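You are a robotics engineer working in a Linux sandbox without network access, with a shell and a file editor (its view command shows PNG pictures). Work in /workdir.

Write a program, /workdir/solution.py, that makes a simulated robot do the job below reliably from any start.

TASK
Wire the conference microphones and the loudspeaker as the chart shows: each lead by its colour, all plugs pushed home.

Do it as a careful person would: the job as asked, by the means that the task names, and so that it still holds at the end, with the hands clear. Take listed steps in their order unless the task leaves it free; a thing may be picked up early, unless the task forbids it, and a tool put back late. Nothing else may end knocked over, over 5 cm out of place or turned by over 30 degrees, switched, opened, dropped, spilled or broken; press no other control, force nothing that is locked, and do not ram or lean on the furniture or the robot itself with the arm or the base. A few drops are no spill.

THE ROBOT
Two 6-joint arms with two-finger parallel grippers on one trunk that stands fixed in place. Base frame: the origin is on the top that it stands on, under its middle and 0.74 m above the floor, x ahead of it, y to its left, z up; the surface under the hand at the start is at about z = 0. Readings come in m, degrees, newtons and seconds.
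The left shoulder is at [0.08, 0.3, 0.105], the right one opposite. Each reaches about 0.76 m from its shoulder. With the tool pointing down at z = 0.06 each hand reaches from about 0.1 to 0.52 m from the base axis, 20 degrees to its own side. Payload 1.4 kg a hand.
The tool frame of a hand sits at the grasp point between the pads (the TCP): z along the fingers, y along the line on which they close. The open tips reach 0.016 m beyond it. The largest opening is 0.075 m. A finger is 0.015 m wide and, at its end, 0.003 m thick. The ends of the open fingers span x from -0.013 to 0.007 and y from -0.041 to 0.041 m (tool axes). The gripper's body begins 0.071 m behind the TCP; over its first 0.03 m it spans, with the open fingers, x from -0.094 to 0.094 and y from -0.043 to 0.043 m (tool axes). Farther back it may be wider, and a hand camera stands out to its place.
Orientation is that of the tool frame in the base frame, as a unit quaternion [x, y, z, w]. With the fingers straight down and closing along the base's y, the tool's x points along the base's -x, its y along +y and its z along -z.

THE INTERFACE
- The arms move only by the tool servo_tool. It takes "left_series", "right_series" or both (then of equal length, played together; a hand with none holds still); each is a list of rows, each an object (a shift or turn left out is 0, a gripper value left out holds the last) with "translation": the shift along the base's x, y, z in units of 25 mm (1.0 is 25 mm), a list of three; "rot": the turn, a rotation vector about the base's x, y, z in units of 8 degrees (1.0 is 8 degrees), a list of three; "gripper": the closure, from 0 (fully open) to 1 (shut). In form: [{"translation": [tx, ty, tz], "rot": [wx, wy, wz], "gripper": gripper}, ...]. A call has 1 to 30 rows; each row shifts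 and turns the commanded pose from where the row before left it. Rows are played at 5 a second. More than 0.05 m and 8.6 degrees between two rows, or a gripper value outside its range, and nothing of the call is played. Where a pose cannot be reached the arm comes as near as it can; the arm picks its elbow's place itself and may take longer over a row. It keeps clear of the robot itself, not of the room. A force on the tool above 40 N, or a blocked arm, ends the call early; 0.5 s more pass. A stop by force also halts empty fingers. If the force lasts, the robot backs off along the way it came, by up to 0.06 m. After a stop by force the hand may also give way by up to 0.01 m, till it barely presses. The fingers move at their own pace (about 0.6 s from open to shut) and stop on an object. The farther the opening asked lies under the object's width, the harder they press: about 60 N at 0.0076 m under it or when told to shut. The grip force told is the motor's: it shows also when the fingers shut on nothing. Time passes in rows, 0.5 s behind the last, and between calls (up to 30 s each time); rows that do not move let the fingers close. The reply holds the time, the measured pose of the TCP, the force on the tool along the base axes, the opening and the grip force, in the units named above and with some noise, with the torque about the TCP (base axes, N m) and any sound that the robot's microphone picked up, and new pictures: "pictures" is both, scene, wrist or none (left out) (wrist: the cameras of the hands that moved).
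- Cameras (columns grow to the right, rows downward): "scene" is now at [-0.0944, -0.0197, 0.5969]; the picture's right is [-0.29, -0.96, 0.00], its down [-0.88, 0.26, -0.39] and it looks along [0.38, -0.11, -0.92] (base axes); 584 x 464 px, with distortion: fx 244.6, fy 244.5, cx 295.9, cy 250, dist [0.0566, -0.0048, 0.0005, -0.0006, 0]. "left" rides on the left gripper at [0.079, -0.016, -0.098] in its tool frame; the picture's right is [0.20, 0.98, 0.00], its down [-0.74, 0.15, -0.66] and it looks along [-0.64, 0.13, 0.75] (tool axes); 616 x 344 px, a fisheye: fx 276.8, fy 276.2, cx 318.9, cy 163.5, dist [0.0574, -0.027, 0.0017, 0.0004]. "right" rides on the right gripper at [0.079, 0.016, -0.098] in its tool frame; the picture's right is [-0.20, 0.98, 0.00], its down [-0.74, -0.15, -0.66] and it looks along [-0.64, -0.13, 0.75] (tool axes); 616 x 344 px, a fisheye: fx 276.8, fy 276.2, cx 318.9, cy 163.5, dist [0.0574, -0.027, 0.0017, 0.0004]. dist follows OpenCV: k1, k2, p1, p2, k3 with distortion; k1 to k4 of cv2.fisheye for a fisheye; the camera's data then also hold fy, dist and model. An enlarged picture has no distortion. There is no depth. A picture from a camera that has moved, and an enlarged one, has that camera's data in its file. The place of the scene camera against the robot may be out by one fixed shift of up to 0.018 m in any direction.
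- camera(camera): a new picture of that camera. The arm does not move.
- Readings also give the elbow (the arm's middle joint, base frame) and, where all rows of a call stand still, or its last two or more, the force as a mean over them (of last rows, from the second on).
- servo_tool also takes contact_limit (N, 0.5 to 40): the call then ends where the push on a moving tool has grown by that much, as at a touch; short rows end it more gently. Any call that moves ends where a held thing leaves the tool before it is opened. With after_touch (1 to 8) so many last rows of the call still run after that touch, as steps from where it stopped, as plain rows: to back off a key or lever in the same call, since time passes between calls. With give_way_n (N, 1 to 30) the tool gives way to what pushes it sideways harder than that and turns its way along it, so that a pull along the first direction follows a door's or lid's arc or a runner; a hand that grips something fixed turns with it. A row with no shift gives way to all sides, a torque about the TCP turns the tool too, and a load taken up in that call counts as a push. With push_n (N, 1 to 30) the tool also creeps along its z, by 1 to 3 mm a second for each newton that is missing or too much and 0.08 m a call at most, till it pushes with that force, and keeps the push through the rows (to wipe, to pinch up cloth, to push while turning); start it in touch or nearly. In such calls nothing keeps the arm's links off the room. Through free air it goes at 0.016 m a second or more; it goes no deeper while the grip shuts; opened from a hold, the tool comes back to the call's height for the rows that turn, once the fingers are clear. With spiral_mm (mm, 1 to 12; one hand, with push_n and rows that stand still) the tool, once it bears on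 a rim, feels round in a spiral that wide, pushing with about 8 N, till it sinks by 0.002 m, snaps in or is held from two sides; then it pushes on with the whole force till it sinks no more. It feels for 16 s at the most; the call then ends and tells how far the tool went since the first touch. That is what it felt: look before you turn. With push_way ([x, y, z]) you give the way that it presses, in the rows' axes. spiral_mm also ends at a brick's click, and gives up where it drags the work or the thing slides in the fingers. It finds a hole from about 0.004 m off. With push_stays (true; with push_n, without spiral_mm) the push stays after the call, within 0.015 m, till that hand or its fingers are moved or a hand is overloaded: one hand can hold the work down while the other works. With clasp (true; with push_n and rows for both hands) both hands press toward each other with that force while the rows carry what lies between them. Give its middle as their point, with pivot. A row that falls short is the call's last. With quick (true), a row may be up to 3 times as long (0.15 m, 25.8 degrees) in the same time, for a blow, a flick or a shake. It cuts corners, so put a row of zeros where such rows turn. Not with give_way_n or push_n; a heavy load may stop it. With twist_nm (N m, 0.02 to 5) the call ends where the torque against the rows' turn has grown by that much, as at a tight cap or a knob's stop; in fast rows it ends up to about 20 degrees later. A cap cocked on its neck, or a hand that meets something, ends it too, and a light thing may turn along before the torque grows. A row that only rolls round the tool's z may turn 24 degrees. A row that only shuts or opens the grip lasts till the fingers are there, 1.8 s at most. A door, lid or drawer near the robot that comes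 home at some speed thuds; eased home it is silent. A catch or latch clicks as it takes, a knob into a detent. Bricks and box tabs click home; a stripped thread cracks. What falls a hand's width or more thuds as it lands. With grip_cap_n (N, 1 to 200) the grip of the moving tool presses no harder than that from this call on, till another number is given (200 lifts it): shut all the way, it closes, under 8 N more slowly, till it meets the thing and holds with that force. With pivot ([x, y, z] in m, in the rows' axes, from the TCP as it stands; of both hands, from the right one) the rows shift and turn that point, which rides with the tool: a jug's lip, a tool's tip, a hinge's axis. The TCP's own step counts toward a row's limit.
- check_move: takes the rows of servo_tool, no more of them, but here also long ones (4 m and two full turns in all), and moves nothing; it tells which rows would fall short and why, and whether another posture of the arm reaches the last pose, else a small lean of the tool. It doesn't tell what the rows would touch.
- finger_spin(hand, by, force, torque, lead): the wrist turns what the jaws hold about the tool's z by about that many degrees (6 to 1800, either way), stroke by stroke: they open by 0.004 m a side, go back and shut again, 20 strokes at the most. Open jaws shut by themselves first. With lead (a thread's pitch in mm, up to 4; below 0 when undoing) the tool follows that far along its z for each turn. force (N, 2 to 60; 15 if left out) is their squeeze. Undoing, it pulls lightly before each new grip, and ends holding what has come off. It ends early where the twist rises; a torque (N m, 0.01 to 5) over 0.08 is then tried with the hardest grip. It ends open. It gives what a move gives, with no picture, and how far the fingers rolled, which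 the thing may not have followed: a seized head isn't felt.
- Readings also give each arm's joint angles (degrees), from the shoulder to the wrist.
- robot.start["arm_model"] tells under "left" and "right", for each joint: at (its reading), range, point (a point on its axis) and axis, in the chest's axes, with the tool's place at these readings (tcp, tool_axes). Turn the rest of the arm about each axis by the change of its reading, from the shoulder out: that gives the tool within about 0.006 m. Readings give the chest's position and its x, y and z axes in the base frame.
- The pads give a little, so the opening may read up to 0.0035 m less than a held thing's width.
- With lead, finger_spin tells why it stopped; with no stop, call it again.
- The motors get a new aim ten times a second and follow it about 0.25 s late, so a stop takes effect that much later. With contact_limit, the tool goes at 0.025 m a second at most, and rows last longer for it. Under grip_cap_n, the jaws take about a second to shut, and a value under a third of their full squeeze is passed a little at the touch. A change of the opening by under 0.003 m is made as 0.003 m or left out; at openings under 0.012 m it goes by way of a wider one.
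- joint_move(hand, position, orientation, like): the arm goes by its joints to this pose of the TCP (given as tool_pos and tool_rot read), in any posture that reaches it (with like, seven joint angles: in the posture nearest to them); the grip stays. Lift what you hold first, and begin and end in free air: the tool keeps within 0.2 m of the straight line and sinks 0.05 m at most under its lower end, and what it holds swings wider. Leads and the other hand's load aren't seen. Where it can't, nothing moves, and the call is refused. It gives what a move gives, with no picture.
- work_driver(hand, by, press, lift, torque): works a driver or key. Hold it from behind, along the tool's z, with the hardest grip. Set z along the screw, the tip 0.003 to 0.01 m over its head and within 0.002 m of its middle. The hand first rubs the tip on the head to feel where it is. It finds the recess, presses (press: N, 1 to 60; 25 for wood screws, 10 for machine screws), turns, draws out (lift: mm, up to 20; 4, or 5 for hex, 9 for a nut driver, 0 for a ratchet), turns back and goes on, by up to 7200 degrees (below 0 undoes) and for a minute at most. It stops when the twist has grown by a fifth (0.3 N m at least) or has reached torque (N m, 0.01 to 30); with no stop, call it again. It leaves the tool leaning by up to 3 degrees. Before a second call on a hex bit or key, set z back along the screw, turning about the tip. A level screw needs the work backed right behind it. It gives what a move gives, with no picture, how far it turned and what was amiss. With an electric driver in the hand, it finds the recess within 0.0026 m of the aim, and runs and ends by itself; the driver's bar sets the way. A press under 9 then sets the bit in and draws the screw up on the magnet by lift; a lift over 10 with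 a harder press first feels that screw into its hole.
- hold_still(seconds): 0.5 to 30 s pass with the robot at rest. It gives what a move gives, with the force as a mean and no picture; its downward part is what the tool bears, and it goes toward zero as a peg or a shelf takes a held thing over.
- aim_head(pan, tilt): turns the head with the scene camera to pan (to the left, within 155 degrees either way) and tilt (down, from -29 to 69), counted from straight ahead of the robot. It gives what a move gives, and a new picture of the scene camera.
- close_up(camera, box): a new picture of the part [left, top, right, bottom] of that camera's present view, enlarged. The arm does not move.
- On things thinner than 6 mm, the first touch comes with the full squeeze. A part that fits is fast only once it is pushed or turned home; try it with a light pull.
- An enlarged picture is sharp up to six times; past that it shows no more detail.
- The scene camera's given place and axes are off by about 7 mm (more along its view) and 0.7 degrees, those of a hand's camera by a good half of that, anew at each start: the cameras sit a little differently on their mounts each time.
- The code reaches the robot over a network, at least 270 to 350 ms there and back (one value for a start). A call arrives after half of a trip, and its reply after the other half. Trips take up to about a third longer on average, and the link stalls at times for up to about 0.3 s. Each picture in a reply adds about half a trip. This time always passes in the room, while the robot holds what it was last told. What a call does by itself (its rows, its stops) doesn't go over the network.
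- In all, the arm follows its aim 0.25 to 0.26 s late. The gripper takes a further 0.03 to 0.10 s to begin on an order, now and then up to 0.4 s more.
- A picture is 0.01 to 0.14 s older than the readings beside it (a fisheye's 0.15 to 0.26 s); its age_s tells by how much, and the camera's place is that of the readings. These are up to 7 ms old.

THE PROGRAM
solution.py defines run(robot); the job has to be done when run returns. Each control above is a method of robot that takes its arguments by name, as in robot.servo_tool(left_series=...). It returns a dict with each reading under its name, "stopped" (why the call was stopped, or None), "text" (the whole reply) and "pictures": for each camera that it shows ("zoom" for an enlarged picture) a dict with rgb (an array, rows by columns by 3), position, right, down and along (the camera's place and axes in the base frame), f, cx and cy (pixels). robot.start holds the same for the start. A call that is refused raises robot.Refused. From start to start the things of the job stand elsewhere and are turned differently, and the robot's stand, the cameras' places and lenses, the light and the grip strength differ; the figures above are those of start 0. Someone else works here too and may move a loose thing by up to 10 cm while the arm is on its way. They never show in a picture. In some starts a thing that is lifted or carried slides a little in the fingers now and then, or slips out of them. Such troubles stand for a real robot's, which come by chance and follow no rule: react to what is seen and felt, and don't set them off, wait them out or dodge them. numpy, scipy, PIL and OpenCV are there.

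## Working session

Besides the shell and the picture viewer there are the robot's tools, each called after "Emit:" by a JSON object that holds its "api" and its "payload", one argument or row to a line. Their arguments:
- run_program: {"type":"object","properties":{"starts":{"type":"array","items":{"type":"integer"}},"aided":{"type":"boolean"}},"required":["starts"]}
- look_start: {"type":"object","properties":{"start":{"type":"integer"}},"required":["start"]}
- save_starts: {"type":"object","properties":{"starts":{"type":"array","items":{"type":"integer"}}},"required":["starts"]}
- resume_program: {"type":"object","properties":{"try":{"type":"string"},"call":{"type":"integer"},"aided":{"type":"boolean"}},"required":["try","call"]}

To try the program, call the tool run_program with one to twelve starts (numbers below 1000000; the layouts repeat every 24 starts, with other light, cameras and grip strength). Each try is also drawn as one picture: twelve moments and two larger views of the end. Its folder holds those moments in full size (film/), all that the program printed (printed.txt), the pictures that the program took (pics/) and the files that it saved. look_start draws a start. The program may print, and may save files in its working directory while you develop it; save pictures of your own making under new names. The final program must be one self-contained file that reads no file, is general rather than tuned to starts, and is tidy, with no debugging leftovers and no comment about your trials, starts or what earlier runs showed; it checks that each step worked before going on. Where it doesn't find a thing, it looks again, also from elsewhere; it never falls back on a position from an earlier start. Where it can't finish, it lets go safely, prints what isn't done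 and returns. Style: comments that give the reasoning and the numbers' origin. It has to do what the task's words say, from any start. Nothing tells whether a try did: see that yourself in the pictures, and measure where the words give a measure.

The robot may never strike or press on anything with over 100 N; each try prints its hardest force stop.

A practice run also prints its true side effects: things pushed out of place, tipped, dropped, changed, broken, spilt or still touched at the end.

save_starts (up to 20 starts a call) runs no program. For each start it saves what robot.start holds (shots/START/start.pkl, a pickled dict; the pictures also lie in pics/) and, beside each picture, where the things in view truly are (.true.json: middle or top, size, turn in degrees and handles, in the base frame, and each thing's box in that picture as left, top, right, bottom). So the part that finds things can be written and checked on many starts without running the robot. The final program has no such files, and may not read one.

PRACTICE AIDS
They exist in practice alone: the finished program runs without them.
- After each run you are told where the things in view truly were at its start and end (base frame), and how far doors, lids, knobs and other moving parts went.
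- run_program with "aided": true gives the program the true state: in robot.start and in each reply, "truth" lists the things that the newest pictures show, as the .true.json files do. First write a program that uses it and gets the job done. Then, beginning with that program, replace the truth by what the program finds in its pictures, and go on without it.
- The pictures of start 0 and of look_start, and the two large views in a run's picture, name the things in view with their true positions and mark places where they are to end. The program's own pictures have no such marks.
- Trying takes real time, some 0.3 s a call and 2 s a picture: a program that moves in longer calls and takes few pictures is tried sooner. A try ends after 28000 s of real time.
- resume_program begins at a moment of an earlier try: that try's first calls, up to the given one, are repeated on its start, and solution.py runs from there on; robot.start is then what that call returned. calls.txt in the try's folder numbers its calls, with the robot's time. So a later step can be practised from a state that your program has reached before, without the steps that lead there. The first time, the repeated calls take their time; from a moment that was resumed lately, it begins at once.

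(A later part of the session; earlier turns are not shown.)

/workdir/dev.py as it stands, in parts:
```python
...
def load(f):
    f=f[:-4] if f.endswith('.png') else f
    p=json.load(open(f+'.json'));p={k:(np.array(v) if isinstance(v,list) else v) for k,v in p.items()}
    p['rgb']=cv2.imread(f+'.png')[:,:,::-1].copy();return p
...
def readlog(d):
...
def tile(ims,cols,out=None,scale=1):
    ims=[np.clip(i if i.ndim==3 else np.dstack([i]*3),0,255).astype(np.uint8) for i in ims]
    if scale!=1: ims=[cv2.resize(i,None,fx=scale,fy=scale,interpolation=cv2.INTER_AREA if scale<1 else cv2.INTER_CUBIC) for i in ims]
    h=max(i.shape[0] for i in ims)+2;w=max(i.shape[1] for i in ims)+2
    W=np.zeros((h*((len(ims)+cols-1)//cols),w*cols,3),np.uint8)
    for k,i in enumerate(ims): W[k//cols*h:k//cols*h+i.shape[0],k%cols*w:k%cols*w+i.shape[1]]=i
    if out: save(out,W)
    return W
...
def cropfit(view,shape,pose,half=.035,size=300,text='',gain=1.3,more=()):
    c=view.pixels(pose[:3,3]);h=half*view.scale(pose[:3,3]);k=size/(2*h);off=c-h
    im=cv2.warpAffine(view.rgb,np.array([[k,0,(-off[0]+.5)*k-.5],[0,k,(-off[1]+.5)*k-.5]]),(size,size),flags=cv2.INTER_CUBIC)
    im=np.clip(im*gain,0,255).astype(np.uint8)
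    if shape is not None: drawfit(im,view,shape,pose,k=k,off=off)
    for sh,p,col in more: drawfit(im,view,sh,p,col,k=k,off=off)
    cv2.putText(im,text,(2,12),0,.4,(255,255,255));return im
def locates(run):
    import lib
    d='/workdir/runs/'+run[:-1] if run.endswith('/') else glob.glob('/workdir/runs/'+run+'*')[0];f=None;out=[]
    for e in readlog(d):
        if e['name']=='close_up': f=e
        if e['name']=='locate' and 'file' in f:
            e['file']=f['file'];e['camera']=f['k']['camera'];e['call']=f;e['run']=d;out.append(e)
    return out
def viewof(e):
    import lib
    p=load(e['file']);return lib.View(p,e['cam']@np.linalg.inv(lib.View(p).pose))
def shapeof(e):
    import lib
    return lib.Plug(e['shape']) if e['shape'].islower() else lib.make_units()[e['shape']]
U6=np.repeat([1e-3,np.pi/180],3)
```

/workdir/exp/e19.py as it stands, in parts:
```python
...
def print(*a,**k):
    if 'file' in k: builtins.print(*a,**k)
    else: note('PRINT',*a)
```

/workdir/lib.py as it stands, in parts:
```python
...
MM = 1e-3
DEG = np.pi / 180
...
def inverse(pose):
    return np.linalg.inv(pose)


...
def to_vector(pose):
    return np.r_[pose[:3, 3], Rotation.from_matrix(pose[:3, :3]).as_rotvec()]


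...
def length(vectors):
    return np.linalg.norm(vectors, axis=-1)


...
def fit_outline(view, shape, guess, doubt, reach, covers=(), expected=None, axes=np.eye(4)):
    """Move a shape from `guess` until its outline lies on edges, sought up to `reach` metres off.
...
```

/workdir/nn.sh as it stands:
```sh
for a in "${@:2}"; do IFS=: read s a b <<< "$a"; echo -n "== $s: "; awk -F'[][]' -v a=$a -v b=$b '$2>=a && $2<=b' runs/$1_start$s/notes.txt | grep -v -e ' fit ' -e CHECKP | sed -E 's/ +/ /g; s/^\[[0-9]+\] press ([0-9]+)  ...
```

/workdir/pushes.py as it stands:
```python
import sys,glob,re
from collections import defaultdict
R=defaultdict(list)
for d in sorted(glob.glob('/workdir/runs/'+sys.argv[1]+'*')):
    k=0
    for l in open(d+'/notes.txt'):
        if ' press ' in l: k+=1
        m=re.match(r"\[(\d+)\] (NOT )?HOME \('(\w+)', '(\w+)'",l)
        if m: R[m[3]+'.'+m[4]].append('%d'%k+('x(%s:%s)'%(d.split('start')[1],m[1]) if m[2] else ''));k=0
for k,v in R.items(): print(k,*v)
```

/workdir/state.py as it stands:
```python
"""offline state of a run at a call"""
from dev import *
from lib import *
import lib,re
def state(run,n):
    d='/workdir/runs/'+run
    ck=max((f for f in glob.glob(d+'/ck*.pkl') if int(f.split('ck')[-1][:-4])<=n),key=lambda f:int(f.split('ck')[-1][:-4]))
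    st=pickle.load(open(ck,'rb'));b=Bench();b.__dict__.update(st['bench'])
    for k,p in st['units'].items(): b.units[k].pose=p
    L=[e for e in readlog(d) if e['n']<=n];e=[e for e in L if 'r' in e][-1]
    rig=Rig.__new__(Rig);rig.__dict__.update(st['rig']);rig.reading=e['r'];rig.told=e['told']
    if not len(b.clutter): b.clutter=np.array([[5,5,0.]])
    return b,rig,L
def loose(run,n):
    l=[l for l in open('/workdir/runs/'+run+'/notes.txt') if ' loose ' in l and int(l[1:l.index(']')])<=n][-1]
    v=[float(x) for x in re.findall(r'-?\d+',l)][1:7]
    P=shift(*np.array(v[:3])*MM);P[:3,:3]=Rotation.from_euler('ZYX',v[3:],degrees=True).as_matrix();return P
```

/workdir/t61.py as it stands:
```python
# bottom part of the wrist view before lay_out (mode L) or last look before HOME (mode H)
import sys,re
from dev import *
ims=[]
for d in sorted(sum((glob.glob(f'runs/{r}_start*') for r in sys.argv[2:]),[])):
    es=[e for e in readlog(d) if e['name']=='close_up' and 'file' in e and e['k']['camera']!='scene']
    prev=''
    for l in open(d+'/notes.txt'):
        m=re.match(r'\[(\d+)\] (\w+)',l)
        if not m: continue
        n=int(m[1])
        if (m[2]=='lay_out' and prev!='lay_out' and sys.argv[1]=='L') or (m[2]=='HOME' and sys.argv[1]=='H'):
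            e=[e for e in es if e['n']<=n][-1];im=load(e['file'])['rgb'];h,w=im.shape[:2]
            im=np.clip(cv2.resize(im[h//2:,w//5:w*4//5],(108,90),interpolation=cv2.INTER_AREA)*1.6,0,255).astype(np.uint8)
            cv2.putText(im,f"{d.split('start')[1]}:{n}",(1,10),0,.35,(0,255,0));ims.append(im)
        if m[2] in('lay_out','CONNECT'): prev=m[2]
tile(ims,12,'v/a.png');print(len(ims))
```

View /workdir/v/a.png

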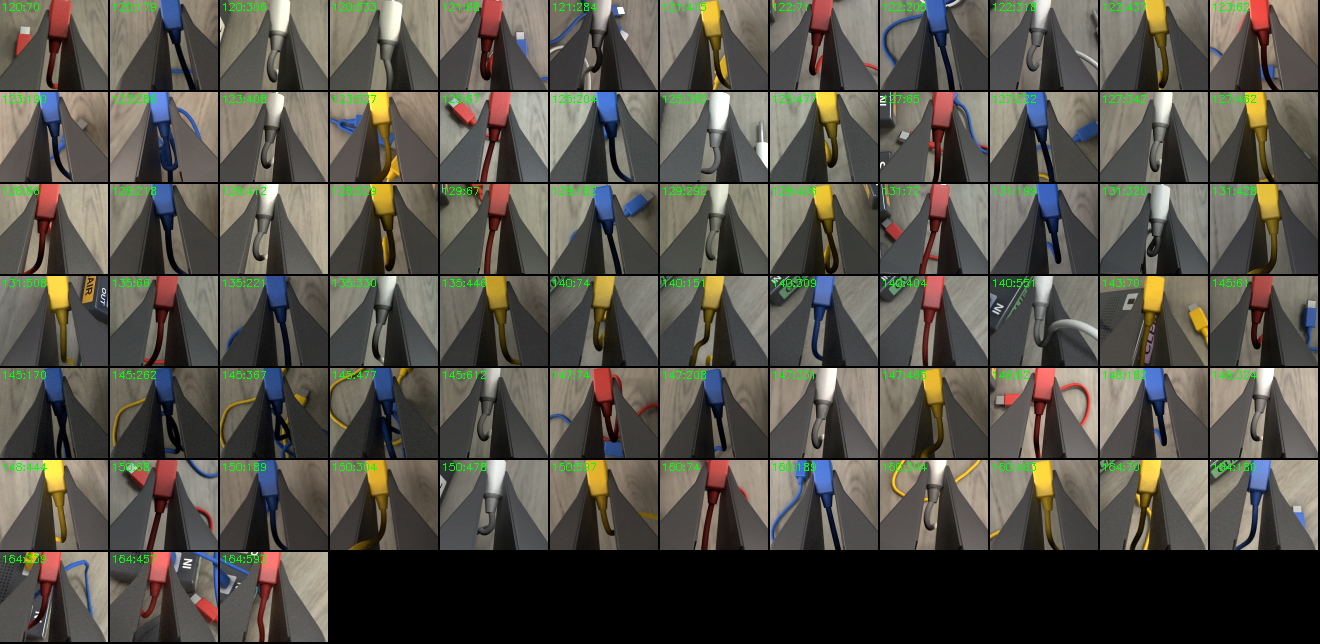

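```bash
cd /workdir && cat t50.py && cat exp/dbg.py && time python3 t50.py 041
```

```text
# for each lay-out: where B lies relative to the worker, costs with/without worker
import sys,re
from state import *
for d in sorted(glob.glob('/workdir/runs/'+sys.argv[1]+'*')):
    run=os.path.basename(d);lines=[l for l in open(d+'/notes.txt')];col=None;w=None
    for i,l in enumerate(lines):
        m=re.match(r'\[(\d+)\] (.*)',l)
        if not m: continue
        n,t=int(m[1]),m[2]
        if t.startswith('CONNECT'): col=t.split()[1]
        if t.startswith('lay_out'): w=t.split()[1]
        if t.startswith('loose') and w:
            if t.strip()=='loose': print(run[9:],n,col,'none');w=None;continue
            b,rig,L=state(run,n);P=loose(run,n);h=OTHER[w];T=rig.tool(w)
            b.clutter=np.array([[5,5,0.]])
            c1=plan_pick(b.beside(rig.balls(w)),h,Plug(col),P,{'nose':0}).cost;c2=plan_pick(b,h,Plug(col),P,{'nose':0}).cost
            v=(P-T)[:2,3]
            print(run[9:],n,col[0],w[0],'W',T[:2,3]*1e3,'B',P[:3,3]*1e3,'d %.0f'%(length(v)*1e3),'head %.0f rel %.0f dip %.0f'%(heading(P)/DEG,wrap(heading(P)-np.arctan2(v[1],v[0]))/DEG,-np.arcsin(P[2,0])/DEG),'c %.1f %.1f'%(c1,c2))
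            w=None
import pickle,time
np.set_printoptions(precision=1,suppress=True,linewidth=200)
LOG=[]
_logf=None
def dump(e):
    global _logf
    if _logf is None: _logf=open('log.pkl','wb')
    pickle.dump(e,_logf);_logf.flush()
def note(*a):
    with open('notes.txt','a') as f: print('[%d]'%len(LOG),*a,file=f)
_call=Rig.call
def _c(s,control,**k):
    r=_call(s,control,**k)
    e=dict(name=control,k=k,told={h:q.copy() for h,q in s.told.items()},r={a:b for a,b in s.reading.items() if a!='pictures'},pics=list(r['pictures']),mount=dict(s.mount),truth=r.get('truth'))
    LOG.append(control);e['n']=len(LOG);dump(e)
    known=('t','left_','right_','chest','head','stopped','text','pictures','truth')
    ex={a:b for a,b in r.items() if not (a in known or a.startswith(known[1:5]) or 'joints allow' in a or 'stops so far' in a)}
    if control=='servo_tool' and (ex or r['stopped']): note('EXTRA',r['stopped'],ex)
    return r
Rig.call=_c
_follow=Rig.follow
def _f(s,paths,*a,**k):
    q0={h:s.joints(h) for h in paths};lag=dict(s.lag)
    if len(paths)>1: note('travel_together',len(paths['left']),'rows')
    try: _follow(s,paths,*a,**k)
    finally:
        for hand,path in paths.items(): dump(dict(name='follow',n=len(LOG),hand=hand,q0=q0[hand],path=path,q1=s.joints(hand),lag=lag[hand]))
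Rig.follow=_f
import os,sys
_NP=[0]
def _draw(view,shape,pose,text,covers=(),half=.04,size=300):
    c=view.pixels(pose[:3,3]);h=half*view.scale(pose[:3,3])
    if isinstance(shape,(Unit,Chart)) or h>view.size[0]/2: c=view.size/2;h=view.size[0]/2
    k=size/(2*h);off=c-h
    im=cv2.warpAffine(cv2.GaussianBlur(view.rgb,(0,0),max(.3,.3/k)),np.array([[k,0,(-off[0]+.5)*k-.5],[0,k,(-off[1]+.5)*k-.5]]),(size,size))
    im=np.clip(im*1.25,0,255).astype(np.uint8)
    P,n,_=shape.outline(view,pose);H=hidden(view,place(pose,P),covers)
    for p,hh in zip((view.pixels(place(pose,P))-off+.5)*k-.5,H):
        x,y=int(round(p[0])),int(round(p[1]))
        if 0<=x<size and 0<=y<size: im[y,x]=(255,0,255) if hh else (0,255,0)
    cv2.putText(im,text,(2,12),0,.45,(255,255,255))
    os.makedirs('f',exist_ok=True);_NP[0]+=1
    cv2.imwrite('fit_%03d_%d.jpg'%(len(LOG),_NP[0]),im[:,:,::-1],[cv2.IMWRITE_JPEG_QUALITY,95,cv2.IMWRITE_JPEG_SAMPLING_FACTOR,cv2.IMWRITE_JPEG_SAMPLING_FACTOR_444])
U6=np.repeat([MM,DEG],3)
_locate=locate
def locate(view,shape,guesses,doubt,reach,covers=(),*a,**k):
    f=_locate(view,shape,guesses,doubt,reach,covers,*a,**k)
    dump(dict(name='locate',n=len(LOG),shape=getattr(shape,'colour',None) or getattr(shape,'name','CHART'),guesses=guesses,doubt=doubt,reach=reach,covers=covers,cam=view.pose,pose=f.pose,support=f.support,by=sys._getframe(1).f_code.co_name))
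    if view.eye[0]>0:
        _draw(view,shape,f.pose,'%d %.2f'%(len(LOG),f.support),covers)
        note('  fit %.2f'%f.support,to_vector(inverse(guesses[0])@f.pose)/U6)
    return f
def wrapm(cls,name,show=False):
    fn=getattr(cls,name)
    def w(s,*a,**k):
        note(name,*[x for x in a if isinstance(x,(str,tuple))],'t=%.0f'%s.rig.reading['t'])
        r=fn(s,*a,**k)
        if show: note('  ->',r)
        return r
    setattr(cls,name,w)
def checkpoint(job,**extra):
    d=lambda o:{k:v for k,v in o.__dict__.items() if k not in('rig','bench','robot','units','hands','lookout','plug')}
    st=dict(rig=d(job.rig),units={n:u.pose for n,u in job.bench.units.items()},bench=d(job.bench),job=d(job),hands=d(job.hands),lookout=d(job.lookout),plug=job.hands.plug and job.hands.plug.colour,extra=extra)
    pickle.dump(st,open('ck%d.pkl'%len(LOG),'wb'));note('CHECKPOINT')
def restore(robot,file):
    st=pickle.load(open(file,'rb'));job=Job.__new__(Job);job.rig=Rig.__new__(Rig);job.rig.__dict__.update(st['rig']);job.rig.robot=robot
    job.bench=Bench();job.bench.__dict__.update(st['bench']);job.__dict__.update(st['job'])
    job.hands=Hands(job.rig,job.bench);job.lookout=Lookout(job.rig,job.bench);job.hands.__dict__.update(st['hands']);job.lookout.__dict__.update(st['lookout'])
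    job.hands.plug=st['plug'] and Plug(st['plug'])
    for n,p in st['units'].items(): job.bench.units[n].pose=p
    LOG.extend([0]*int(file.split('ck')[-1][:-4]))
    return job,st['extra']
for _n in ('pass_to','let_go','lay_down','lay_out'): wrapm(Hands,_n)
_pick=Hands.pick
def _pk(s,pick,plan):
    g=pick.grasp;note('pick',pick.hand,pick.part,'cost %.1f lean %d'%(pick.cost,round(np.arctan2(g[0,2],-g[0,0])/DEG)),'t=%.0f'%s.rig.reading['t']);return _pick(s,pick,plan)
Hands.pick=_pk
def eul(p): return '%s(%d,%d,%d)'%(np.round(p[:3,3]*1e3).astype(int),*Rotation.from_matrix(p[:3,:3]).as_euler('ZYX',degrees=True))
_take=Hands.take
def _t(s,hand,pose,part):
    h0=inverse(s.rig.tool(hand))@pose
    try: _take(s,hand,pose,part)
    finally: note('take',hand,part,'%.1f'%(s.rig.opening(hand)*1e3),h0[:3,3]*1e3,'lean %.0f'%(np.arctan2(h0[2,0],-h0[0,0])/DEG))
Hands.take=_t
_las=Plugging.look
def _l(s,*a,**k):
    r=_las(s,*a,**k)
    P=inverse(s.unit.pose)@s.rig.tool(s.hand)@s.hands.held[s.hand]
    note('   tip',r,'axis',P[:2,0]/DEG,'yaw %.1f'%(np.arctan2(P[1,1],P[0,1])/DEG));return r
Plugging.look=_l
_ih=Plugging.is_home
def _ihh(s):
    r=_ih(s);note('HOME' if r else 'NOT HOME',s.key,'t=%.0f'%s.rig.reading['t']);return r
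Plugging.is_home=_ihh
wrapm(Plugging,'run')
_press=Rig.press
def _p(s,hand,point,force,like):
    _press(s,hand,point,force,like);note('   press %.0f'%force,s.reading.get(hand+'_force'),'z %.1f'%(s.tool(hand)[2,3]*1e3))
Rig.press=_p
_connect=Lead.connect
LIMIT=[1e9]
class Enough(Exception): pass
_li=Lead.__init__
def _lii(s,job,colour):
    JOB[:]=[job];checkpoint(job);note('CONNECT',colour,'t=%.0f'%job.rig.reading['t'])
    if job.rig.reading['t']>LIMIT[0]: raise Enough()
    _li(s,job,colour)
Lead.__init__=_lii
def _cn(s):
    try: _connect(s)
    except Setback as e:
        note('SETBACK',str(e)[:110]);shot(s,s.front,'setback');raise
Lead.connect=_cn
_ffe=Lead.fetch_far_end
def _ff(s,w):
    try: _ffe(s,w)
    except Setback as e:
        note('SETBACK far',str(e)[:110]);shot(s,s.front,'setback');raise
Lead.fetch_far_end=_ff
def shot(job,p,name,r=.3):
    v=job.lookout.view(p+[0,0,.05],r);cv2.imwrite('%s_%03d.jpg'%(name,len(LOG)),v.rgb[:,:,::-1].astype(np.uint8))
_lp=Lookout.loose_plugs
def _lpp(s,*a,**k):
    r=_lp(s,*a,**k);note('loose',*[eul(p) for p in r]);return r
Lookout.loose_plugs=_lpp
_rv=Lookout.review
def _rvv(s,unit):
    P=unit.pose.copy();n=set(s.bench.plugged);_rv(s,unit);d,a=gap(P,unit.pose)
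    if d==0 or d>.006 or a>3*DEG or n!=set(s.bench.plugged): note('REVIEW',unit.name,'%.0f mm %.0f deg'%(d*1e3,a/DEG),n-set(s.bench.plugged))
Lookout.review=_rvv
_work=Job.work
def _wk(s):
    try: _work(s)
    except Enough: pass
    finally:
        note('END',len(s.bench.plugged),'t=%.0f'%s.rig.reading['t']);shot(s,s.bench.row[:3,3],'end',.36)
Job.work=_wk
JOB=[]
_pr=Plugging.run
def _prr(s):
    if JOB: checkpoint(JOB[0],hand=s.hand,key=s.key)
    _pr(s)
Plugging.run=_prr
_persist=persist
def persist(step,*a,**k):
    def st(*a):
        try: return step(*a)
        except Setback as e:
            if step.__name__ not in ('_ff',): note('RETRY',step.__name__,str(e)[:90])
            raise
    return _persist(st,*a,**k)
145 69 r l W [267.3 424.5] B [237. 196.   7.] d 231 head -133 rel -35 dip -2 c 0.0 0.0
145 178 b r W [ 250.2 -404.8] B [ 305. -324.   11.] d 98 head 64 rel 8 dip 28 c inf inf
145 187 b r W [ 248.4 -255.9] B [ 277. -165.   17.] d 95 head 79 rel 6 dip 27 c inf inf
145 196 b r W [ 247.6 -252.6] B [ 277. -164.   14.] d 93 head 78 rel 6 dip 28 c inf inf
145 205 b r W [ 250.7 -254.6] B [ 282. -166.   14.] d 94 head 78 rel 7 dip 27 c inf inf
145 214 b r W [ 251.1 -356.3] B [ 291. -270.   11.] d 95 head 90 rel 25 dip -1 c inf 2.4
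145 271 b r W [ 247.8 -255. ] B [ 281. -176.   24.] d 86 head 44 rel -23 dip 47 c inf inf
145 280 b r W [ 242.7 -252.2] B [ 270. -164.   24.] d 92 head 54 rel -19 dip 44 c inf inf
145 289 b r W [ 240.1 -482.8] B [ 323. -421.   22.] d 103 head 4 rel -33 dip 43 c inf inf
145 299 b r W [ 247.4 -243.5] B [ 272. -149.   17.] d 98 head 64 rel -11 dip 39 c inf inf
145 308 b r W [ 248.4 -242. ] B [ 266. -139.   22.] d 104 head 74 rel -6 dip 39 c inf inf
145 376 b r W [ 247.9 -253.6] B [ 268. -157.   16.] d 99 head 74 rel -4 dip 38 c inf inf
145 385 b r W [ 247.3 -240.8] B [ 257. -141.   16.] d 100 head 81 rel -3 dip 36 c inf inf
145 394 b r W [ 247.4 -251. ] B [ 255. -146.   11.] d 105 head 92 rel 6 dip 34 c inf inf
145 403 b r W [ 246.5 -238.8] B [ 215. -131.   14.] d 112 head 117 rel 11 dip 44 c inf inf
145 412 b r W [ 248.9 -257.9] B [ 221. -147.   16.] d 114 head 108 rel 4 dip 40 c inf inf
145 485 b r W [ 247.  -240.8] B [ 236. -157.   17.] d 85 head 77 rel -20 dip 44 c inf inf
145 494 b r W [ 245.8 -239.4] B [ 232. -155.   16.] d 86 head 80 rel -19 dip 42 c inf inf
145 503 b r W [ 251.5 -251.3] B [ 244. -164.   17.] d 88 head 77 rel -18 dip 43 c inf inf
145 512 b r W [ 255.8 -258. ] B [ 243. -166.   16.] d 93 head 78 rel -20 dip 36 c inf inf
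145 521 b r W [ 251.4 -254.2] B [ 244. -165.   16.] d 90 head 76 rel -19 dip 43 c inf inf
145 620 w l W [263.3 276.8] B [211.  35.   7.] d 247 head -132 rel -30 dip 2 c 1.8 1.3
147 83 r r W [ 242.6 -237.6] B [158.   9.   7.] d 261 head 132 rel 23 dip 0 c 0.5 0.5
147 217 b r W [ 247.8 -257.1] B [199.  53.  11.] d 314 head 104 rel 5 dip 11 c inf inf
147 226 b r W [ 252.2 -255. ] B [173. -16.   7.] d 252 head 134 rel 26 dip -0 c 0.0 0.0
147 339 w l W [261.  273.9] B [189.  23.   7.] d 261 head -128 rel -22 dip 5 c 0.0 0.4
147 473 y r W [ 223.8 -240.4] B [244. -12.   8.] d 229 head 85 rel 0 dip -0 c 0.3 0.7
148 70 r l W [240.5 258.1] B [213. -62.   7.] d 321 head -72 rel 23 dip 4 c 0.0 0.0
148 191 b r W [ 259.  -268.7] B [222.  58.   7.] d 329 head 110 rel 14 dip 3 c 3.1 3.1
148 332 w l W [235.5 259.5] B [192.   0.   7.] d 263 head -121 rel -21 dip 5 c 1.7 1.7
148 452 y r W [ 258.9 -381.4] B [ 190. -124.    7.] d 266 head 135 rel 30 dip -3 c 2.1 2.1
150 76 r l W [252.9 465. ] B [201. 221.   7.] d 249 head -127 rel -25 dip -3 c 0.0 0.0
150 197 b r W [ 239.9 -460.6] B [ 200. -162.    7.] d 301 head 119 rel 21 dip -0 c 0.0 0.0
150 312 y r W [ 241.1 -275.4] B [ 237. -117.   14.] d 158 head 89 rel -2 dip 27 c inf inf
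150 321 y r W [ 229.  -241.3] B [222. -92.  14.] d 149 head 94 rel 1 dip 25 c inf inf
150 330 y r W [ 228.4 -240.6] B [220. -92.  14.] d 149 head 95 rel 2 dip 25 c inf inf
150 339 y r W [ 252.5 -264.6] B [ 243. -107.   14.] d 158 head 96 rel 3 dip 22 c inf inf
150 348 y r W [ 250.9 -254.8] B [ 244. -100.    8.] d 155 head 104 rel 11 dip 4 c 0.0 0.0
150 486 w l W [248.2 451.7] B [284. 264.   7.] d 191 head -114 rel -35 dip 0 c 1.6 0.6
150 605 y r W [ 248.6 -253. ] B [155.  26.   7.] d 294 head 119 rel 10 dip -1 c 2.5 2.5
160 82 r l W [254.3 416.2] B [214. 110.   7.] d 309 head -106 rel -9 dip 3 c 0.0 0.0
160 197 b r W [ 260.5 -257.1] B [254.  56.   7.] d 313 head 89 rel -2 dip -0 c 0.0 0.0
160 313 w l W [253.5 308.1] B [186.  80.   7.] d 238 head -143 rel -37 dip 1 c 3.8 3.8
160 329 w l W [254.6 462. ] B [284. 244.   7.] d 220 head -126 rel -44 dip 0 c 0.0 0.0
160 471 y r W [ 254.8 -453.8] B [ 182. -155.    7.] d 308 head 127 rel 23 dip -3 c 1.2 1.8
164 78 y l W [446.8 336.7] B [252. 120.   7.] d 291 head -153 rel -21 dip -3 c 0.2 0.2
164 188 b l W [412.7 337.7] B [191. 191.   7.] d 266 head -179 rel -32 dip -4 c 3.3 3.0
164 214 b l W [443.9 339.4] B [230. 170.   7.] d 273 head -172 rel -30 dip -4 c 0.6 0.2
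164 350 r l W [420.1 345.4] B [212.  96.  16.] d 325 head -138 rel -8 dip 25 c inf inf
164 360 r l W [409.5 364.6] B [220. 104.  11.] d 322 head -138 rel -12 dip 14 c inf inf
164 370 r l W [427.1 373.7] B [234. 125.   7.] d 315 head -141 rel -13 dip 3 c 0.8 0.9
164 466 r l W [404.8 321.6] B [239. 157.  16.] d 234 head 80 rel -145 dip 32 c inf inf
164 476 r l W [399.7 379.1] B [259. 152.  16.] d 267 head 130 rel -108 dip 38 c inf inf
164 486 r l W [411.7 360.5] B [251.  92.  28.] d 313 head -71 rel 50 dip 76 c inf inf
164 496 r l W [417.1 305.7] B [207. 154.   9.] d 259 head 115 rel -101 dip 21 c inf inf
164 506 r l W [426.8 349.8] B [238.  75.  24.] d 333 head -86 rel 38 dip 49 c inf inf
164 602 r l W [416.1 392.6] B [264. 120.  11.] d 312 head -58 rel 61 dip -5 c inf inf
164 612 r l W [421.9 377.9] B [265. 122.  11.] d 300 head -47 rel 75 dip -2 c inf inf
164 622 r l W [428.4 345.2] B [235.  92.  11.] d 319 head -73 rel 54 dip -0 c inf inf
164 632 r l W [387.5 391.3] B [234. 131.  11.] d 302 head -44 rel 77 dip 4 c inf inf
164 642 r l W [421.7 353.4] B [249. 112.  16.] d 297 head -35 rel 91 dip 15 c inf inf
real	0m6.319s
user	0m6.120s
sys	0m0.297s
```

```bash
cd /workdir && python3 t61.py H 037 041
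```

```text
119
```

View /workdir/v/a.png

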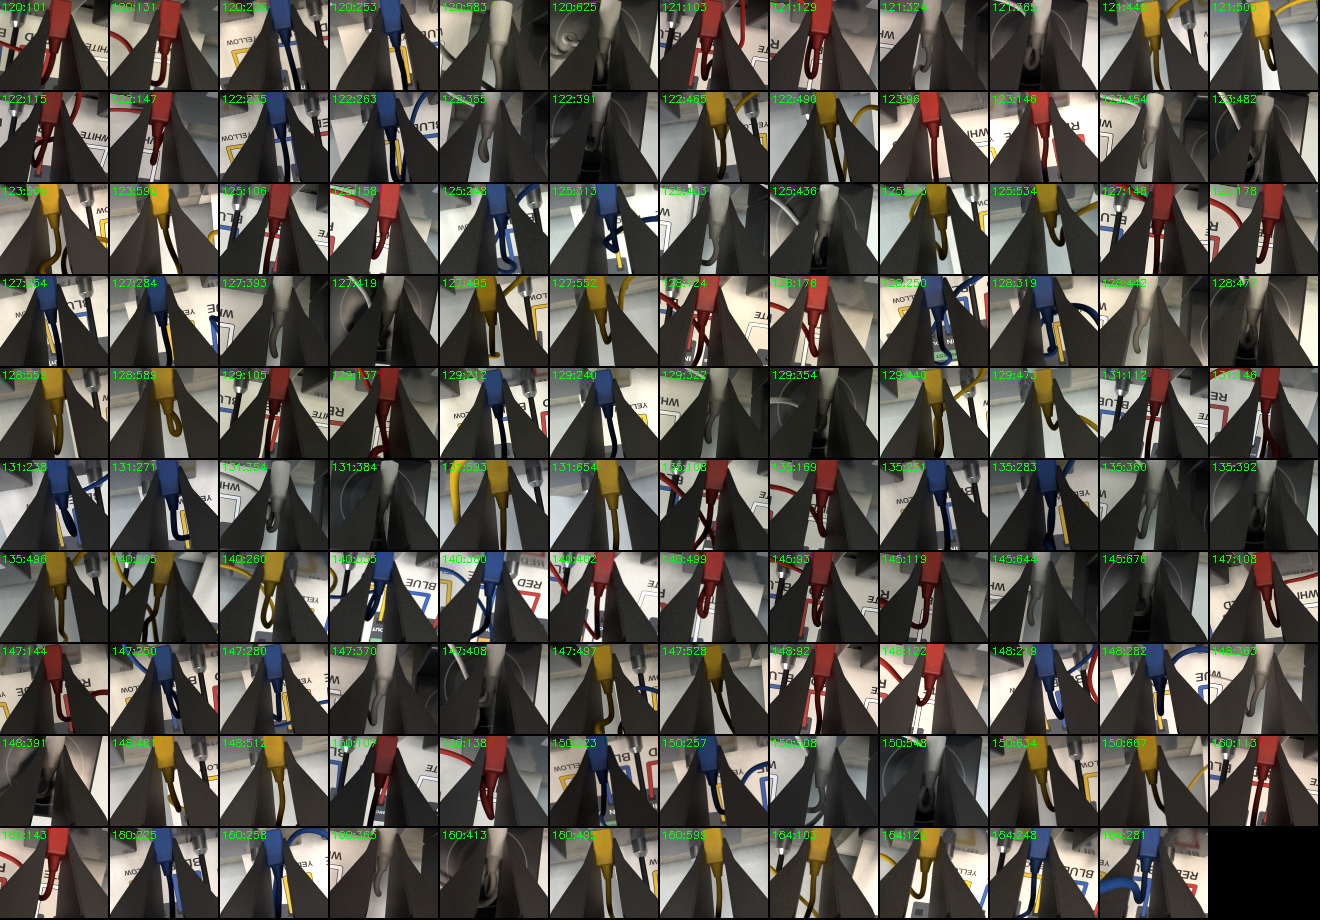

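```bash
cd /workdir && python3 -c "
from dev import *
g=lambda im:255*(im/255.)**.55
a=cv2.imread('runs/042_start164/pics/336_left.png')[120:344,130:450,::-1]
b=cv2.imread('runs/042_start164/pics/335_zoom.png')[:,:,::-1];h,w=b.shape[:2];b=b[int(h*.2):int(h*.65),:int(w*.4)]
es=[e for e in readlog('runs/041_start145') if e['name']=='close_up' and e['n'] in(140,141,142,143)]
c=load(es[0]['file'])['rgb'];h,w=c.shape[:2]
tile([g(cv2.resize(a,(560,400),interpolation=cv2.INTER_CUBIC)),g(cv2.resize(b,(440,400),interpolation=cv2.INTER_CUBIC))],2,'v/a.png')"
```

```text
Traceback (most recent call last):
  File "<string>", line 7, in <module>
    c=load(es[0]['file'])['rgb'];h,w=c.shape[:2]
           ~~^^^
IndexError: list index out of range
```

View /workdir/v/a.png

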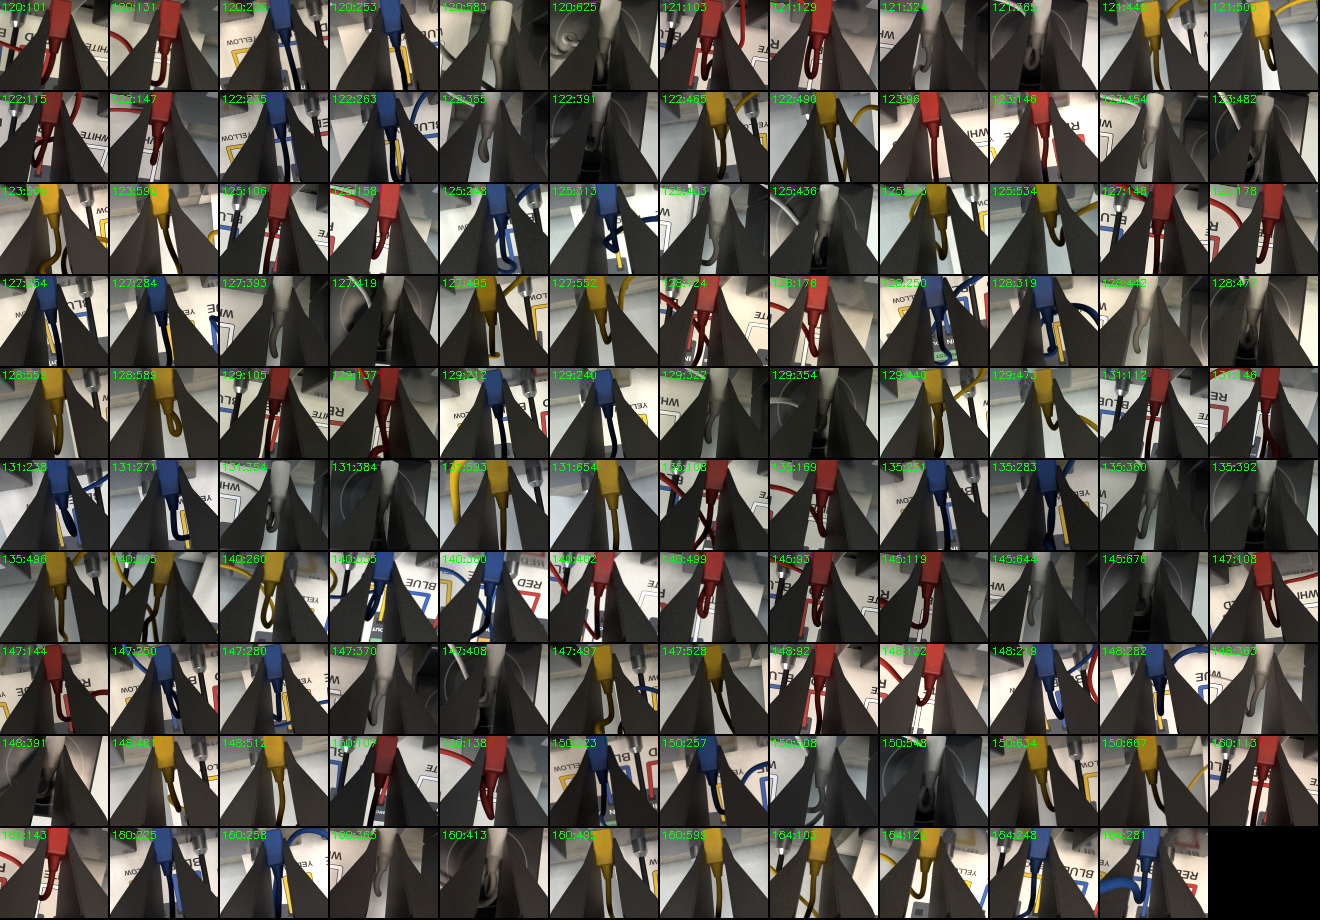

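```bash
cd /workdir && rm -f v/a.png; python3 -c "
from dev import *
g=lambda im:255*(im/255.)**.55
a=cv2.imread('runs/042_start164/pics/336_left.png')[120:344,130:450,::-1]
c=load([e for e in readlog('runs/041_start145') if e['name']=='close_up' and e['n']<=145][-1]['file'])['rgb'];h,w=c.shape[:2]
b=c[int(h*.4):,int(w*.15):int(w*.7)]
tile([g(cv2.resize(a,(480,340),interpolation=cv2.INTER_CUBIC)),g(cv2.resize(b,(320,340),interpolation=cv2.INTER_CUBIC))],2,'v/a.png')"
```

```text
(no output)
```

View /workdir/v/a.png

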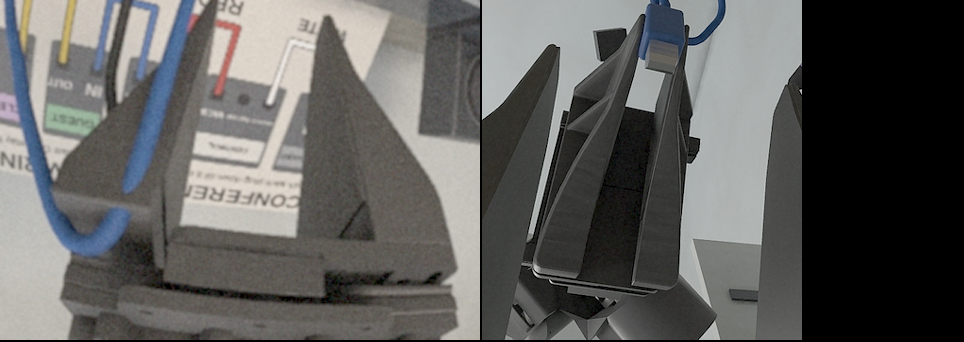

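```bash
cd /workdir && cp -r src src_v6 && cat state.py rep.py && cat src/50_units.py && python3 fits.py 041_start160 515 515 2>&1 | tail -5
```

```text
"""offline state of a run at a call"""
from dev import *
from lib import *
import lib,re
def state(run,n):
    d='/workdir/runs/'+run
    ck=max((f for f in glob.glob(d+'/ck*.pkl') if int(f.split('ck')[-1][:-4])<=n),key=lambda f:int(f.split('ck')[-1][:-4]))
    st=pickle.load(open(ck,'rb'));b=Bench();b.__dict__.update(st['bench'])
    for k,p in st['units'].items(): b.units[k].pose=p
    L=[e for e in readlog(d) if e['n']<=n];e=[e for e in L if 'r' in e][-1]
    rig=Rig.__new__(Rig);rig.__dict__.update(st['rig']);rig.reading=e['r'];rig.told=e['told']
    if not len(b.clutter): b.clutter=np.array([[5,5,0.]])
    return b,rig,L
def loose(run,n):
    l=[l for l in open('/workdir/runs/'+run+'/notes.txt') if ' loose ' in l and int(l[1:l.index(']')])<=n][-1]
    v=[float(x) for x in re.findall(r'-?\d+',l)][1:7]
    P=shift(*np.array(v[:3])*MM);P[:3,:3]=Rotation.from_euler('ZYX',v[3:],degrees=True).as_matrix();return P
def rep(p,a,b,n=1):
    s=open(p).read();assert a in s,(p,a[:60]);open(p,'w').write(s.replace(a,b) if n==0 else s.replace(a,b,n))
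def between(p,a,b,new):
    s=open(p).read();i=s.index(a);j=s.index(b,i+1) if b else len(s);open(p,'w').write(s[:i]+new+s[j:])
# ------------------------------------------------------------------------------------------------
# The units.  A unit's frame sits on its top, in the middle of its row of sockets: x toward its
# back, y to the left.  The sizes were measured in enlarged pictures.
# ------------------------------------------------------------------------------------------------

UNIT_HEIGHT, UNIT_FRONT, UNIT_BACK = 42 * MM, -36.4 * MM, 93.6 * MM


def rounded_loop(depth, width, rounding):
    """A level rectangle with round corners; sizes in mm, points in metres."""
    angles = np.add.outer(np.arange(4) * 90, np.linspace(0.01, 89.99, 5)).ravel() * DEG
    circle = np.column_stack([np.cos(angles), np.sin(angles), 0 * angles])
    return (np.sign(circle) * (np.array([depth, width, 0]) / 2 - rounding) + rounding * circle) * MM


PLATE = rounded_loop(26, 28, 3)  # the light grey plate round each socket
FLAT_HOLE, ROUND_HOLE = rounded_loop(12.5, 8.8, 0.1), rounded_loop(7.2, 7.2, 3.59)
LABEL = place(shift(UNIT_FRONT, 0, -21.1 * MM) @ turn(Y, 90 * DEG), rounded_loop(24, 92, 2.5))


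@dataclass
class Unit:
    name: str
    width: float
    sockets: dict  # name -> (y, whether it is round), from left to right
    pose: np.ndarray = None

    def socket(self, name):
        return self.pose @ shift(y=self.sockets[name][0])

    def outline(self, view, pose):
        """The edges of what is light on the dark casing: the label, and the plates' two rims."""
        loops = [(LABEL, 1, 2 * MM)]
        for y, is_round in self.sockets.values():
            hole = ROUND_HOLE if is_round else FLAT_HOLE
            loops += [(PLATE + [0, y, 0], 1, 0.8 * MM), (hole + [0, y, 0], -1, 0.8 * MM)]
        pieces = []
        for loop, outward, spacing in loops:
            points, normals = along_loop(view, pose, loop, spacing)
            pieces.append((points, outward * normals, np.full(len(points), True)))
        return tuple(np.concatenate(piece) for piece in zip(*pieces))

    @staticmethod
    def contrast(inside, outside):
        darker = ramp(np.log((inside.max(-1) + 3) / (outside.max(-1) + 3)), 0.05, 0.4)
        return darker * tint(outside, "white")


def make_units():
    in_and_out = {"IN": (34 * MM, False), "OUT": (-34 * MM, False)}
    units = [Unit("SPEAKER", 0.11, {"IN": (0.0, True)}),
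             Unit("CONTROL", 0.17, {"SPEAKER": (56 * MM, True), "RECORD": (0.0, True),
                                    "MICS": (-56 * MM, False)})]
    units += [Unit(name, 0.12, in_and_out) for name in ("CHAIR", "GUEST", "CLERK")]
    return {unit.name: unit for unit in units}


def label_names(rgb, grey):
    """The units that a label's colour may stand for; `grey` is something grey in the same light.

    The limits are half of what the orange, the green and the purple label measure.
    """
    r, g, b = np.log((rgb + 3) / (grey + 3))
    greenness = g - (r + b) / 2
    if r - b > 0.6:
        return ["CHAIR"]
    if abs(greenness) > 0.1:
        return ["GUEST" if greenness > 0 else "CLERK"]
    return ["SPEAKER", "CONTROL"]


def plate_likeness(view, frame, xs, ys):
    """For a millimetre grid on a level: how much lighter than hole and surround a plate would be."""
    pixels = view.pixels(place(frame, grid(xs, ys, 0)))
    light = np.log(cv2.GaussianBlur(sample(view.rgb, pixels).sum(-1), (0, 0), 0.8) + 9)

    def ring(radius):
        angles = np.linspace(0, 2 * np.pi, 16, endpoint=False)
        steps = np.rint(radius * np.column_stack([np.cos(angles), np.sin(angles)])).astype(int)
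        return np.sort([np.roll(light, step, (0, 1)) for step in steps], 0)

    # The ranks allow for a cable across the plate and for the lettering in front of it.
    likeness = ring(10.5)[3:9].mean(0) - np.maximum(ring(2)[4:].mean(0), ring(21)[9])
    return likeness * view.shows(pixels, 10), light


def find_plates(view, middle, radius):
    """The poses of the free socket plates round a point, each up to quarter turns."""
    steps = np.arange(-radius, radius, MM)
    frame = shift(middle[X], middle[Y], UNIT_HEIGHT)
    likeness, light = plate_likeness(view, frame, steps, steps)
    labels, count = ndimage.label(likeness > 0.3)
    yaws = np.arange(0, 90, 2) * DEG
    corners = place(turn(Z, yaws), grid([-12, -10, 10, 12], [-12, -10, 10, 12], 0).reshape(-1, 3))
    plates = []
    for spot in ndimage.center_of_mass(likeness, labels, range(1, count + 1)):
        lit = sample(light, (corners[..., :2] + spot)[..., ::-1]).mean(1)
        yaw = np.angle(np.sum(lit * np.exp(4j * yaws))) / 4
        plates.append(frame @ shift(*(np.array(spot) * MM - radius)) @ turn(Z, yaw))
    return plates


def colour_at(view, pose, points):
    return np.median(sample(view.rgb, view.pixels(place(pose, points.reshape(-1, 3)))), 0)


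def sight_units(view, middle, radius, units):
    """(unit, fit) for whatever looks like a unit with a free socket near a point.

    Each plate is tried as each socket of each unit.  A try is right where the unit's other plates
    and its label are then found in their places.
    """
    label = grid(UNIT_FRONT, np.linspace(-41, 41, 21) * MM, np.array([-31, -30, -12, -11]) * MM)
    sightings = []
    for plate in find_plates(view, middle, radius):
        grey, dark = colour_at(view, plate, 0.7 * PLATE), colour_at(view, plate, 1.3 * PLATE)
        for unit, quarter in itertools.product(units, range(4)):
            for y, _ in unit.sockets.values():
                pose = plate @ turn(Z, quarter * 90 * DEG) @ shift(y=-y)
                corners = grid([UNIT_FRONT, 0.02], [-unit.width / 2, unit.width / 2], [-0.03, 0])
                if (place(inverse(pose), view.eye)[X] > -0.15  # its front would be turned away
                        or not view.shows(view.pixels(place(pose, corners))).all()):
                    continue
                colour = colour_at(view, pose, label)
                if colour.max() > 1.1 * dark.max() and unit.name in label_names(colour, grey):
                    fit = fit_outline(view, unit, pose, (30, 30, 30, 0.01, 0.01, 8), 4 * MM)
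                    if fit.support > 0.4:
                        sightings.append((unit, fit))
    return sightings


def best_sightings(sightings):
    """Name -> fit.  Of two that claim one spot, that which explains more plates is right."""
    chosen = {}
    for unit, fit in sorted(sightings, key=lambda s: -s[1].support ** 2 * len(s[0].sockets)):
        if unit.name not in chosen and all(gap(fit.pose, other.pose)[0] > 0.095
                                           for other in chosen.values()):
            chosen[unit.name] = fit
    return chosen
```

```bash
cd /workdir && cat > t62.py <<'EOF'
# first looks at a unit: offset between guess and fit in camera frame; refit failures
import sys
from dev import *
import lib
from lib import *
R=[]
for d in sorted(sum((glob.glob(f'runs/{r}_start*') for r in sys.argv[1:]),[])):
    for e in locates(os.path.basename(d)+'/'):
        if e['by']=='look' and e['reach']>.03:
            g=e['guesses'][len(e['guesses'])//2-1];C=e['cam']
            v=C[:3,:3].T@(e['pose']-g)[:3,3];w=C[:3,:3].T@to_vector(e['pose']@inverse(g))[3:]
            R.append((e['support'],*v*1e3,*w/DEG))
            if e['support']<.6 or length(v)>.05: print(d,e['n'],e['shape'],'%.2f'%e['support'],v*1e3,w/DEG)
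R=np.array(R);print(len(R));G=R[R[:,0]>.6];print(np.percentile(G*[100,1,1,1,1,1,1],[0,5,50,95,100],axis=0))
EOF
python3 t62.py 037 041; ./nn.sh 041 160:472:500 160:575:600; grep REVIEW runs/041_start160/notes.txt
```

```text
runs/041_start160 515 CLERK 0.43 [-3.6 17.3  6.1] [-4.3 -3.8  3. ]
runs/041_start160 550 CLERK 0.44 [-4.1 17.2  6.3] [-4.3 -4.1  3.2]
runs/041_start164 388 CHAIR 0.23 [ 28.7  14.1 -32.4] [-2.   4.4 -0. ]
123
[[ 62.8 -14.  -12.6 -11.3  -4.3  -3.7  -4.5]
 [ 72.6 -11.1  -8.   -7.7  -2.6  -3.4  -3. ]
 [ 92.6  -0.7   2.4   3.   -0.2  -0.4   0.8]
 [ 96.   11.2  14.2  11.7   2.3   1.8   4.8]
 [ 96.8  24.9  18.6  17.9   3.4   3.5   5.7]]
== 160: [480] take left nose 10.5 [-22.2 -2. 28.7] lean -150 [481] travel_together 17 rows [482] run t=1112 [483] tip [-58.2 -26.5 31.9] axis [-4.4 -2. ] [486] tip [10.9 -4.3 13.5] axis [4.6 -1.1] [488] tip [8. 0.8 5. ] axis [4.5 0.2] [490] tip [7.3 0. 0.3] axis [9. -0.7] [492] tip [-1.3 0.4 -3. ] axis [-1.7 0.4] [494] EXTRA None {'heard': 'snap'} p20:70.5 [495] HOME ('GUEST', 'OUT') t=1141 [495] let_go right t=1141 [498] pass_to right body t=1148 
== 160: [582] take right body 14.0 [0.6 0.6 10.7] lean 129 [582] let_go left t=1319 [585] run t=1329 [587] tip [-59.7 -22.4 31.9] axis [-4.2 -0.6] [590] tip [9.4 -1.5 13.7] axis [4.1 -0.2] [592] tip [5. -0.3 1.2] axis [4.2 -0.2] [594] tip [11.1 0.8 0.9] axis [9.6 0.5] [596] tip [-0.8 0.2 -3.1] axis [-1. 0.3] [598] EXTRA None {'heard': 'snap'} p20:71.5 [599] HOME ('CLERK', 'IN') t=1363 [599] let_go right t=1363 
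[418] REVIEW SPEAKER 18 mm 4 deg set()
```

```bash
cd /workdir && cat > t63.py <<'EOF'
import sys,time
from dev import *
from lib import *
ims=[]
for e in locates('041_start160/'):
    if e['by']=='look' and e['n'] in(515,587):
        v=viewof(e);u=shapeof(e);g=e['guesses'][len(e['guesses'])//2-1]
        f=fit_outline(v,u,e['pose'],e['doubt'],4*MM,e['covers'])
        f2=fit_outline(v,u,f.pose,e['doubt'],4*MM,e['covers'])
        print(e['n'],e['support'],f.support,f2.support,to_vector(inverse(g)@f2.pose)/U6)
        for p in (e['pose'],f2.pose): ims.append(cropfit(v,u,p,.08,330))
tile(ims,4,'v/a.png')
EOF
python3 t63.py
```

```text
515 0.43055386445817867 0.9573252938451009 0.957348968680735 [11.9 -6.9 15.3  0.8 -3.8 -0.3]
587 0.9553528700284144 0.9554282915183167 0.9554263477830152 [12.2 -7.1 15.5  0.8 -3.8 -0.3]
```

```bash
cd /workdir && cat > t63.py <<'EOF'
import sys,time
from dev import *
from lib import *
for d in sorted(sum((glob.glob(f'runs/{r}_start*') for r in sys.argv[1:]),[])):
  for e in locates(os.path.basename(d)+'/'):
    if e['by']=='look' and e['support']<.8:
        v=viewof(e);u=shapeof(e)
        f=fit_outline(v,u,e['pose'],e['doubt'],4*MM,e['covers'])
        dv=to_vector(inverse(e['pose'])@f.pose)/U6
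        if abs(f.support-e['support'])>.03 or e['support']<.6: print(d[-3:],e['n'],e['shape'],'%.2f %.2f'%(e['support'],f.support),dv)
EOF
python3 t63.py 037 041 | head -50
```

```text
123 91 CONTROL 0.58 0.58 [-0.  0.  0.  0. -0. -0.]
127 249 CHAIR 0.59 0.59 [ 0. -0.  0.  0. -0.  0.]
128 119 CHAIR 0.60 0.60 [-0. -0.  0. -0.  0. -0.]
128 241 CHAIR 0.60 0.59 [ 0.  0.  0. -0. -0. -0.]
128 245 CHAIR 0.60 0.60 [-0. -0. -0. -0.  0. -0.]
131 580 GUEST 0.59 0.59 [-0. -0.  0.  0. -0.  0.]
131 582 GUEST 0.50 0.50 [-0.  0.  0.  0.  0.  0.]
131 584 GUEST 0.50 0.51 [-0.  0. -0. -0. -0.  0.]
131 586 GUEST 0.52 0.52 [ 0. -0. -0. -0. -0. -0.]
131 588 GUEST 0.50 0.50 [ 0. -0. -0.  0. -0.  0.]
150 214 CHAIR 0.59 0.59 [ 0. -0.  0.  0. -0.  0.]
150 218 CHAIR 0.58 0.58 [-0.  0.  0. -0.  0. -0.]
150 625 GUEST 0.60 0.60 [-0. -0.  0.  0. -0.  0.]
150 629 GUEST 0.59 0.59 [-0.  0. -0. -0.  0. -0.]
160 515 CLERK 0.43 0.96 [ 3.6  0.3 -0.2 -0.6  0.2  4.5]
160 550 CLERK 0.44 0.96 [ 3.6  0.3 -0.2 -0.6  0.3  4.7]
164 388 CHAIR 0.23 0.24 [ 1.6  0.4 -0.7  0.8 -1.4  1. ]
```

```bash
cd /workdir && ./nn.sh 041 160:392:418; grep REVIEW runs/037*/notes.txt runs/041*/notes.txt | grep -v ' 0 mm' | cut -c10-80 | head -20; python3 pushes.py 041 | tail -50 | cut -c1-150
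```

```text
== 160: [396] take left body 13.5 [0.4 -1.9 9.8] lean 135 [396] let_go right t=912 [399] run t=920 [401] tip [-68.1 29.8 47.7] axis [1.7 1. ] [404] tip [5.4 1.5 6.9] axis [-0.5 0.1] [406] tip [7.2 1.4 6.5] axis [0. 0.2] [408] tip [5.4 1.1 0.4] axis [-0.3 -0.3] [410] tip [-2.6 -0.2 -8.3] axis [-0. 0.4] [412] EXTRA None {'heard': 'snap'} p20:56.1 [413] HOME ('SPEAKER', 'IN') t=955 [413] let_go left t=955 [418] REVIEW SPEAKER 18 mm 4 deg set() 
start120/notes.txt:[260] REVIEW CHAIR 8 mm 4 deg set()
start143/notes.txt:[417] REVIEW CONTROL 16 mm 2 deg set()
start160/notes.txt:[418] REVIEW SPEAKER 18 mm 4 deg set()
start164/notes.txt:[288] REVIEW GUEST 60 mm 15 deg set()
start164/notes.txt:[404] REVIEW GUEST 6 mm 7 deg set()
start164/notes.txt:[405] REVIEW CLERK 13 mm 0 deg set()
start164/notes.txt:[518] REVIEW GUEST 7 mm 3 deg set()
start164/notes.txt:[536] REVIEW GUEST 7 mm 3 deg set()
CHAIR.IN 1 1 1 1 1
CONTROL.MICS 1 1 1 1 1
CONTROL.SPEAKER 1 1 1 1 1
SPEAKER.IN 3 0 1 1 1
CHAIR.OUT 1 1 1 1 3
GUEST.IN 1 1 1 1 1
GUEST.OUT 1 1 1 1 1
CLERK.IN 1 1 1 1 1
```

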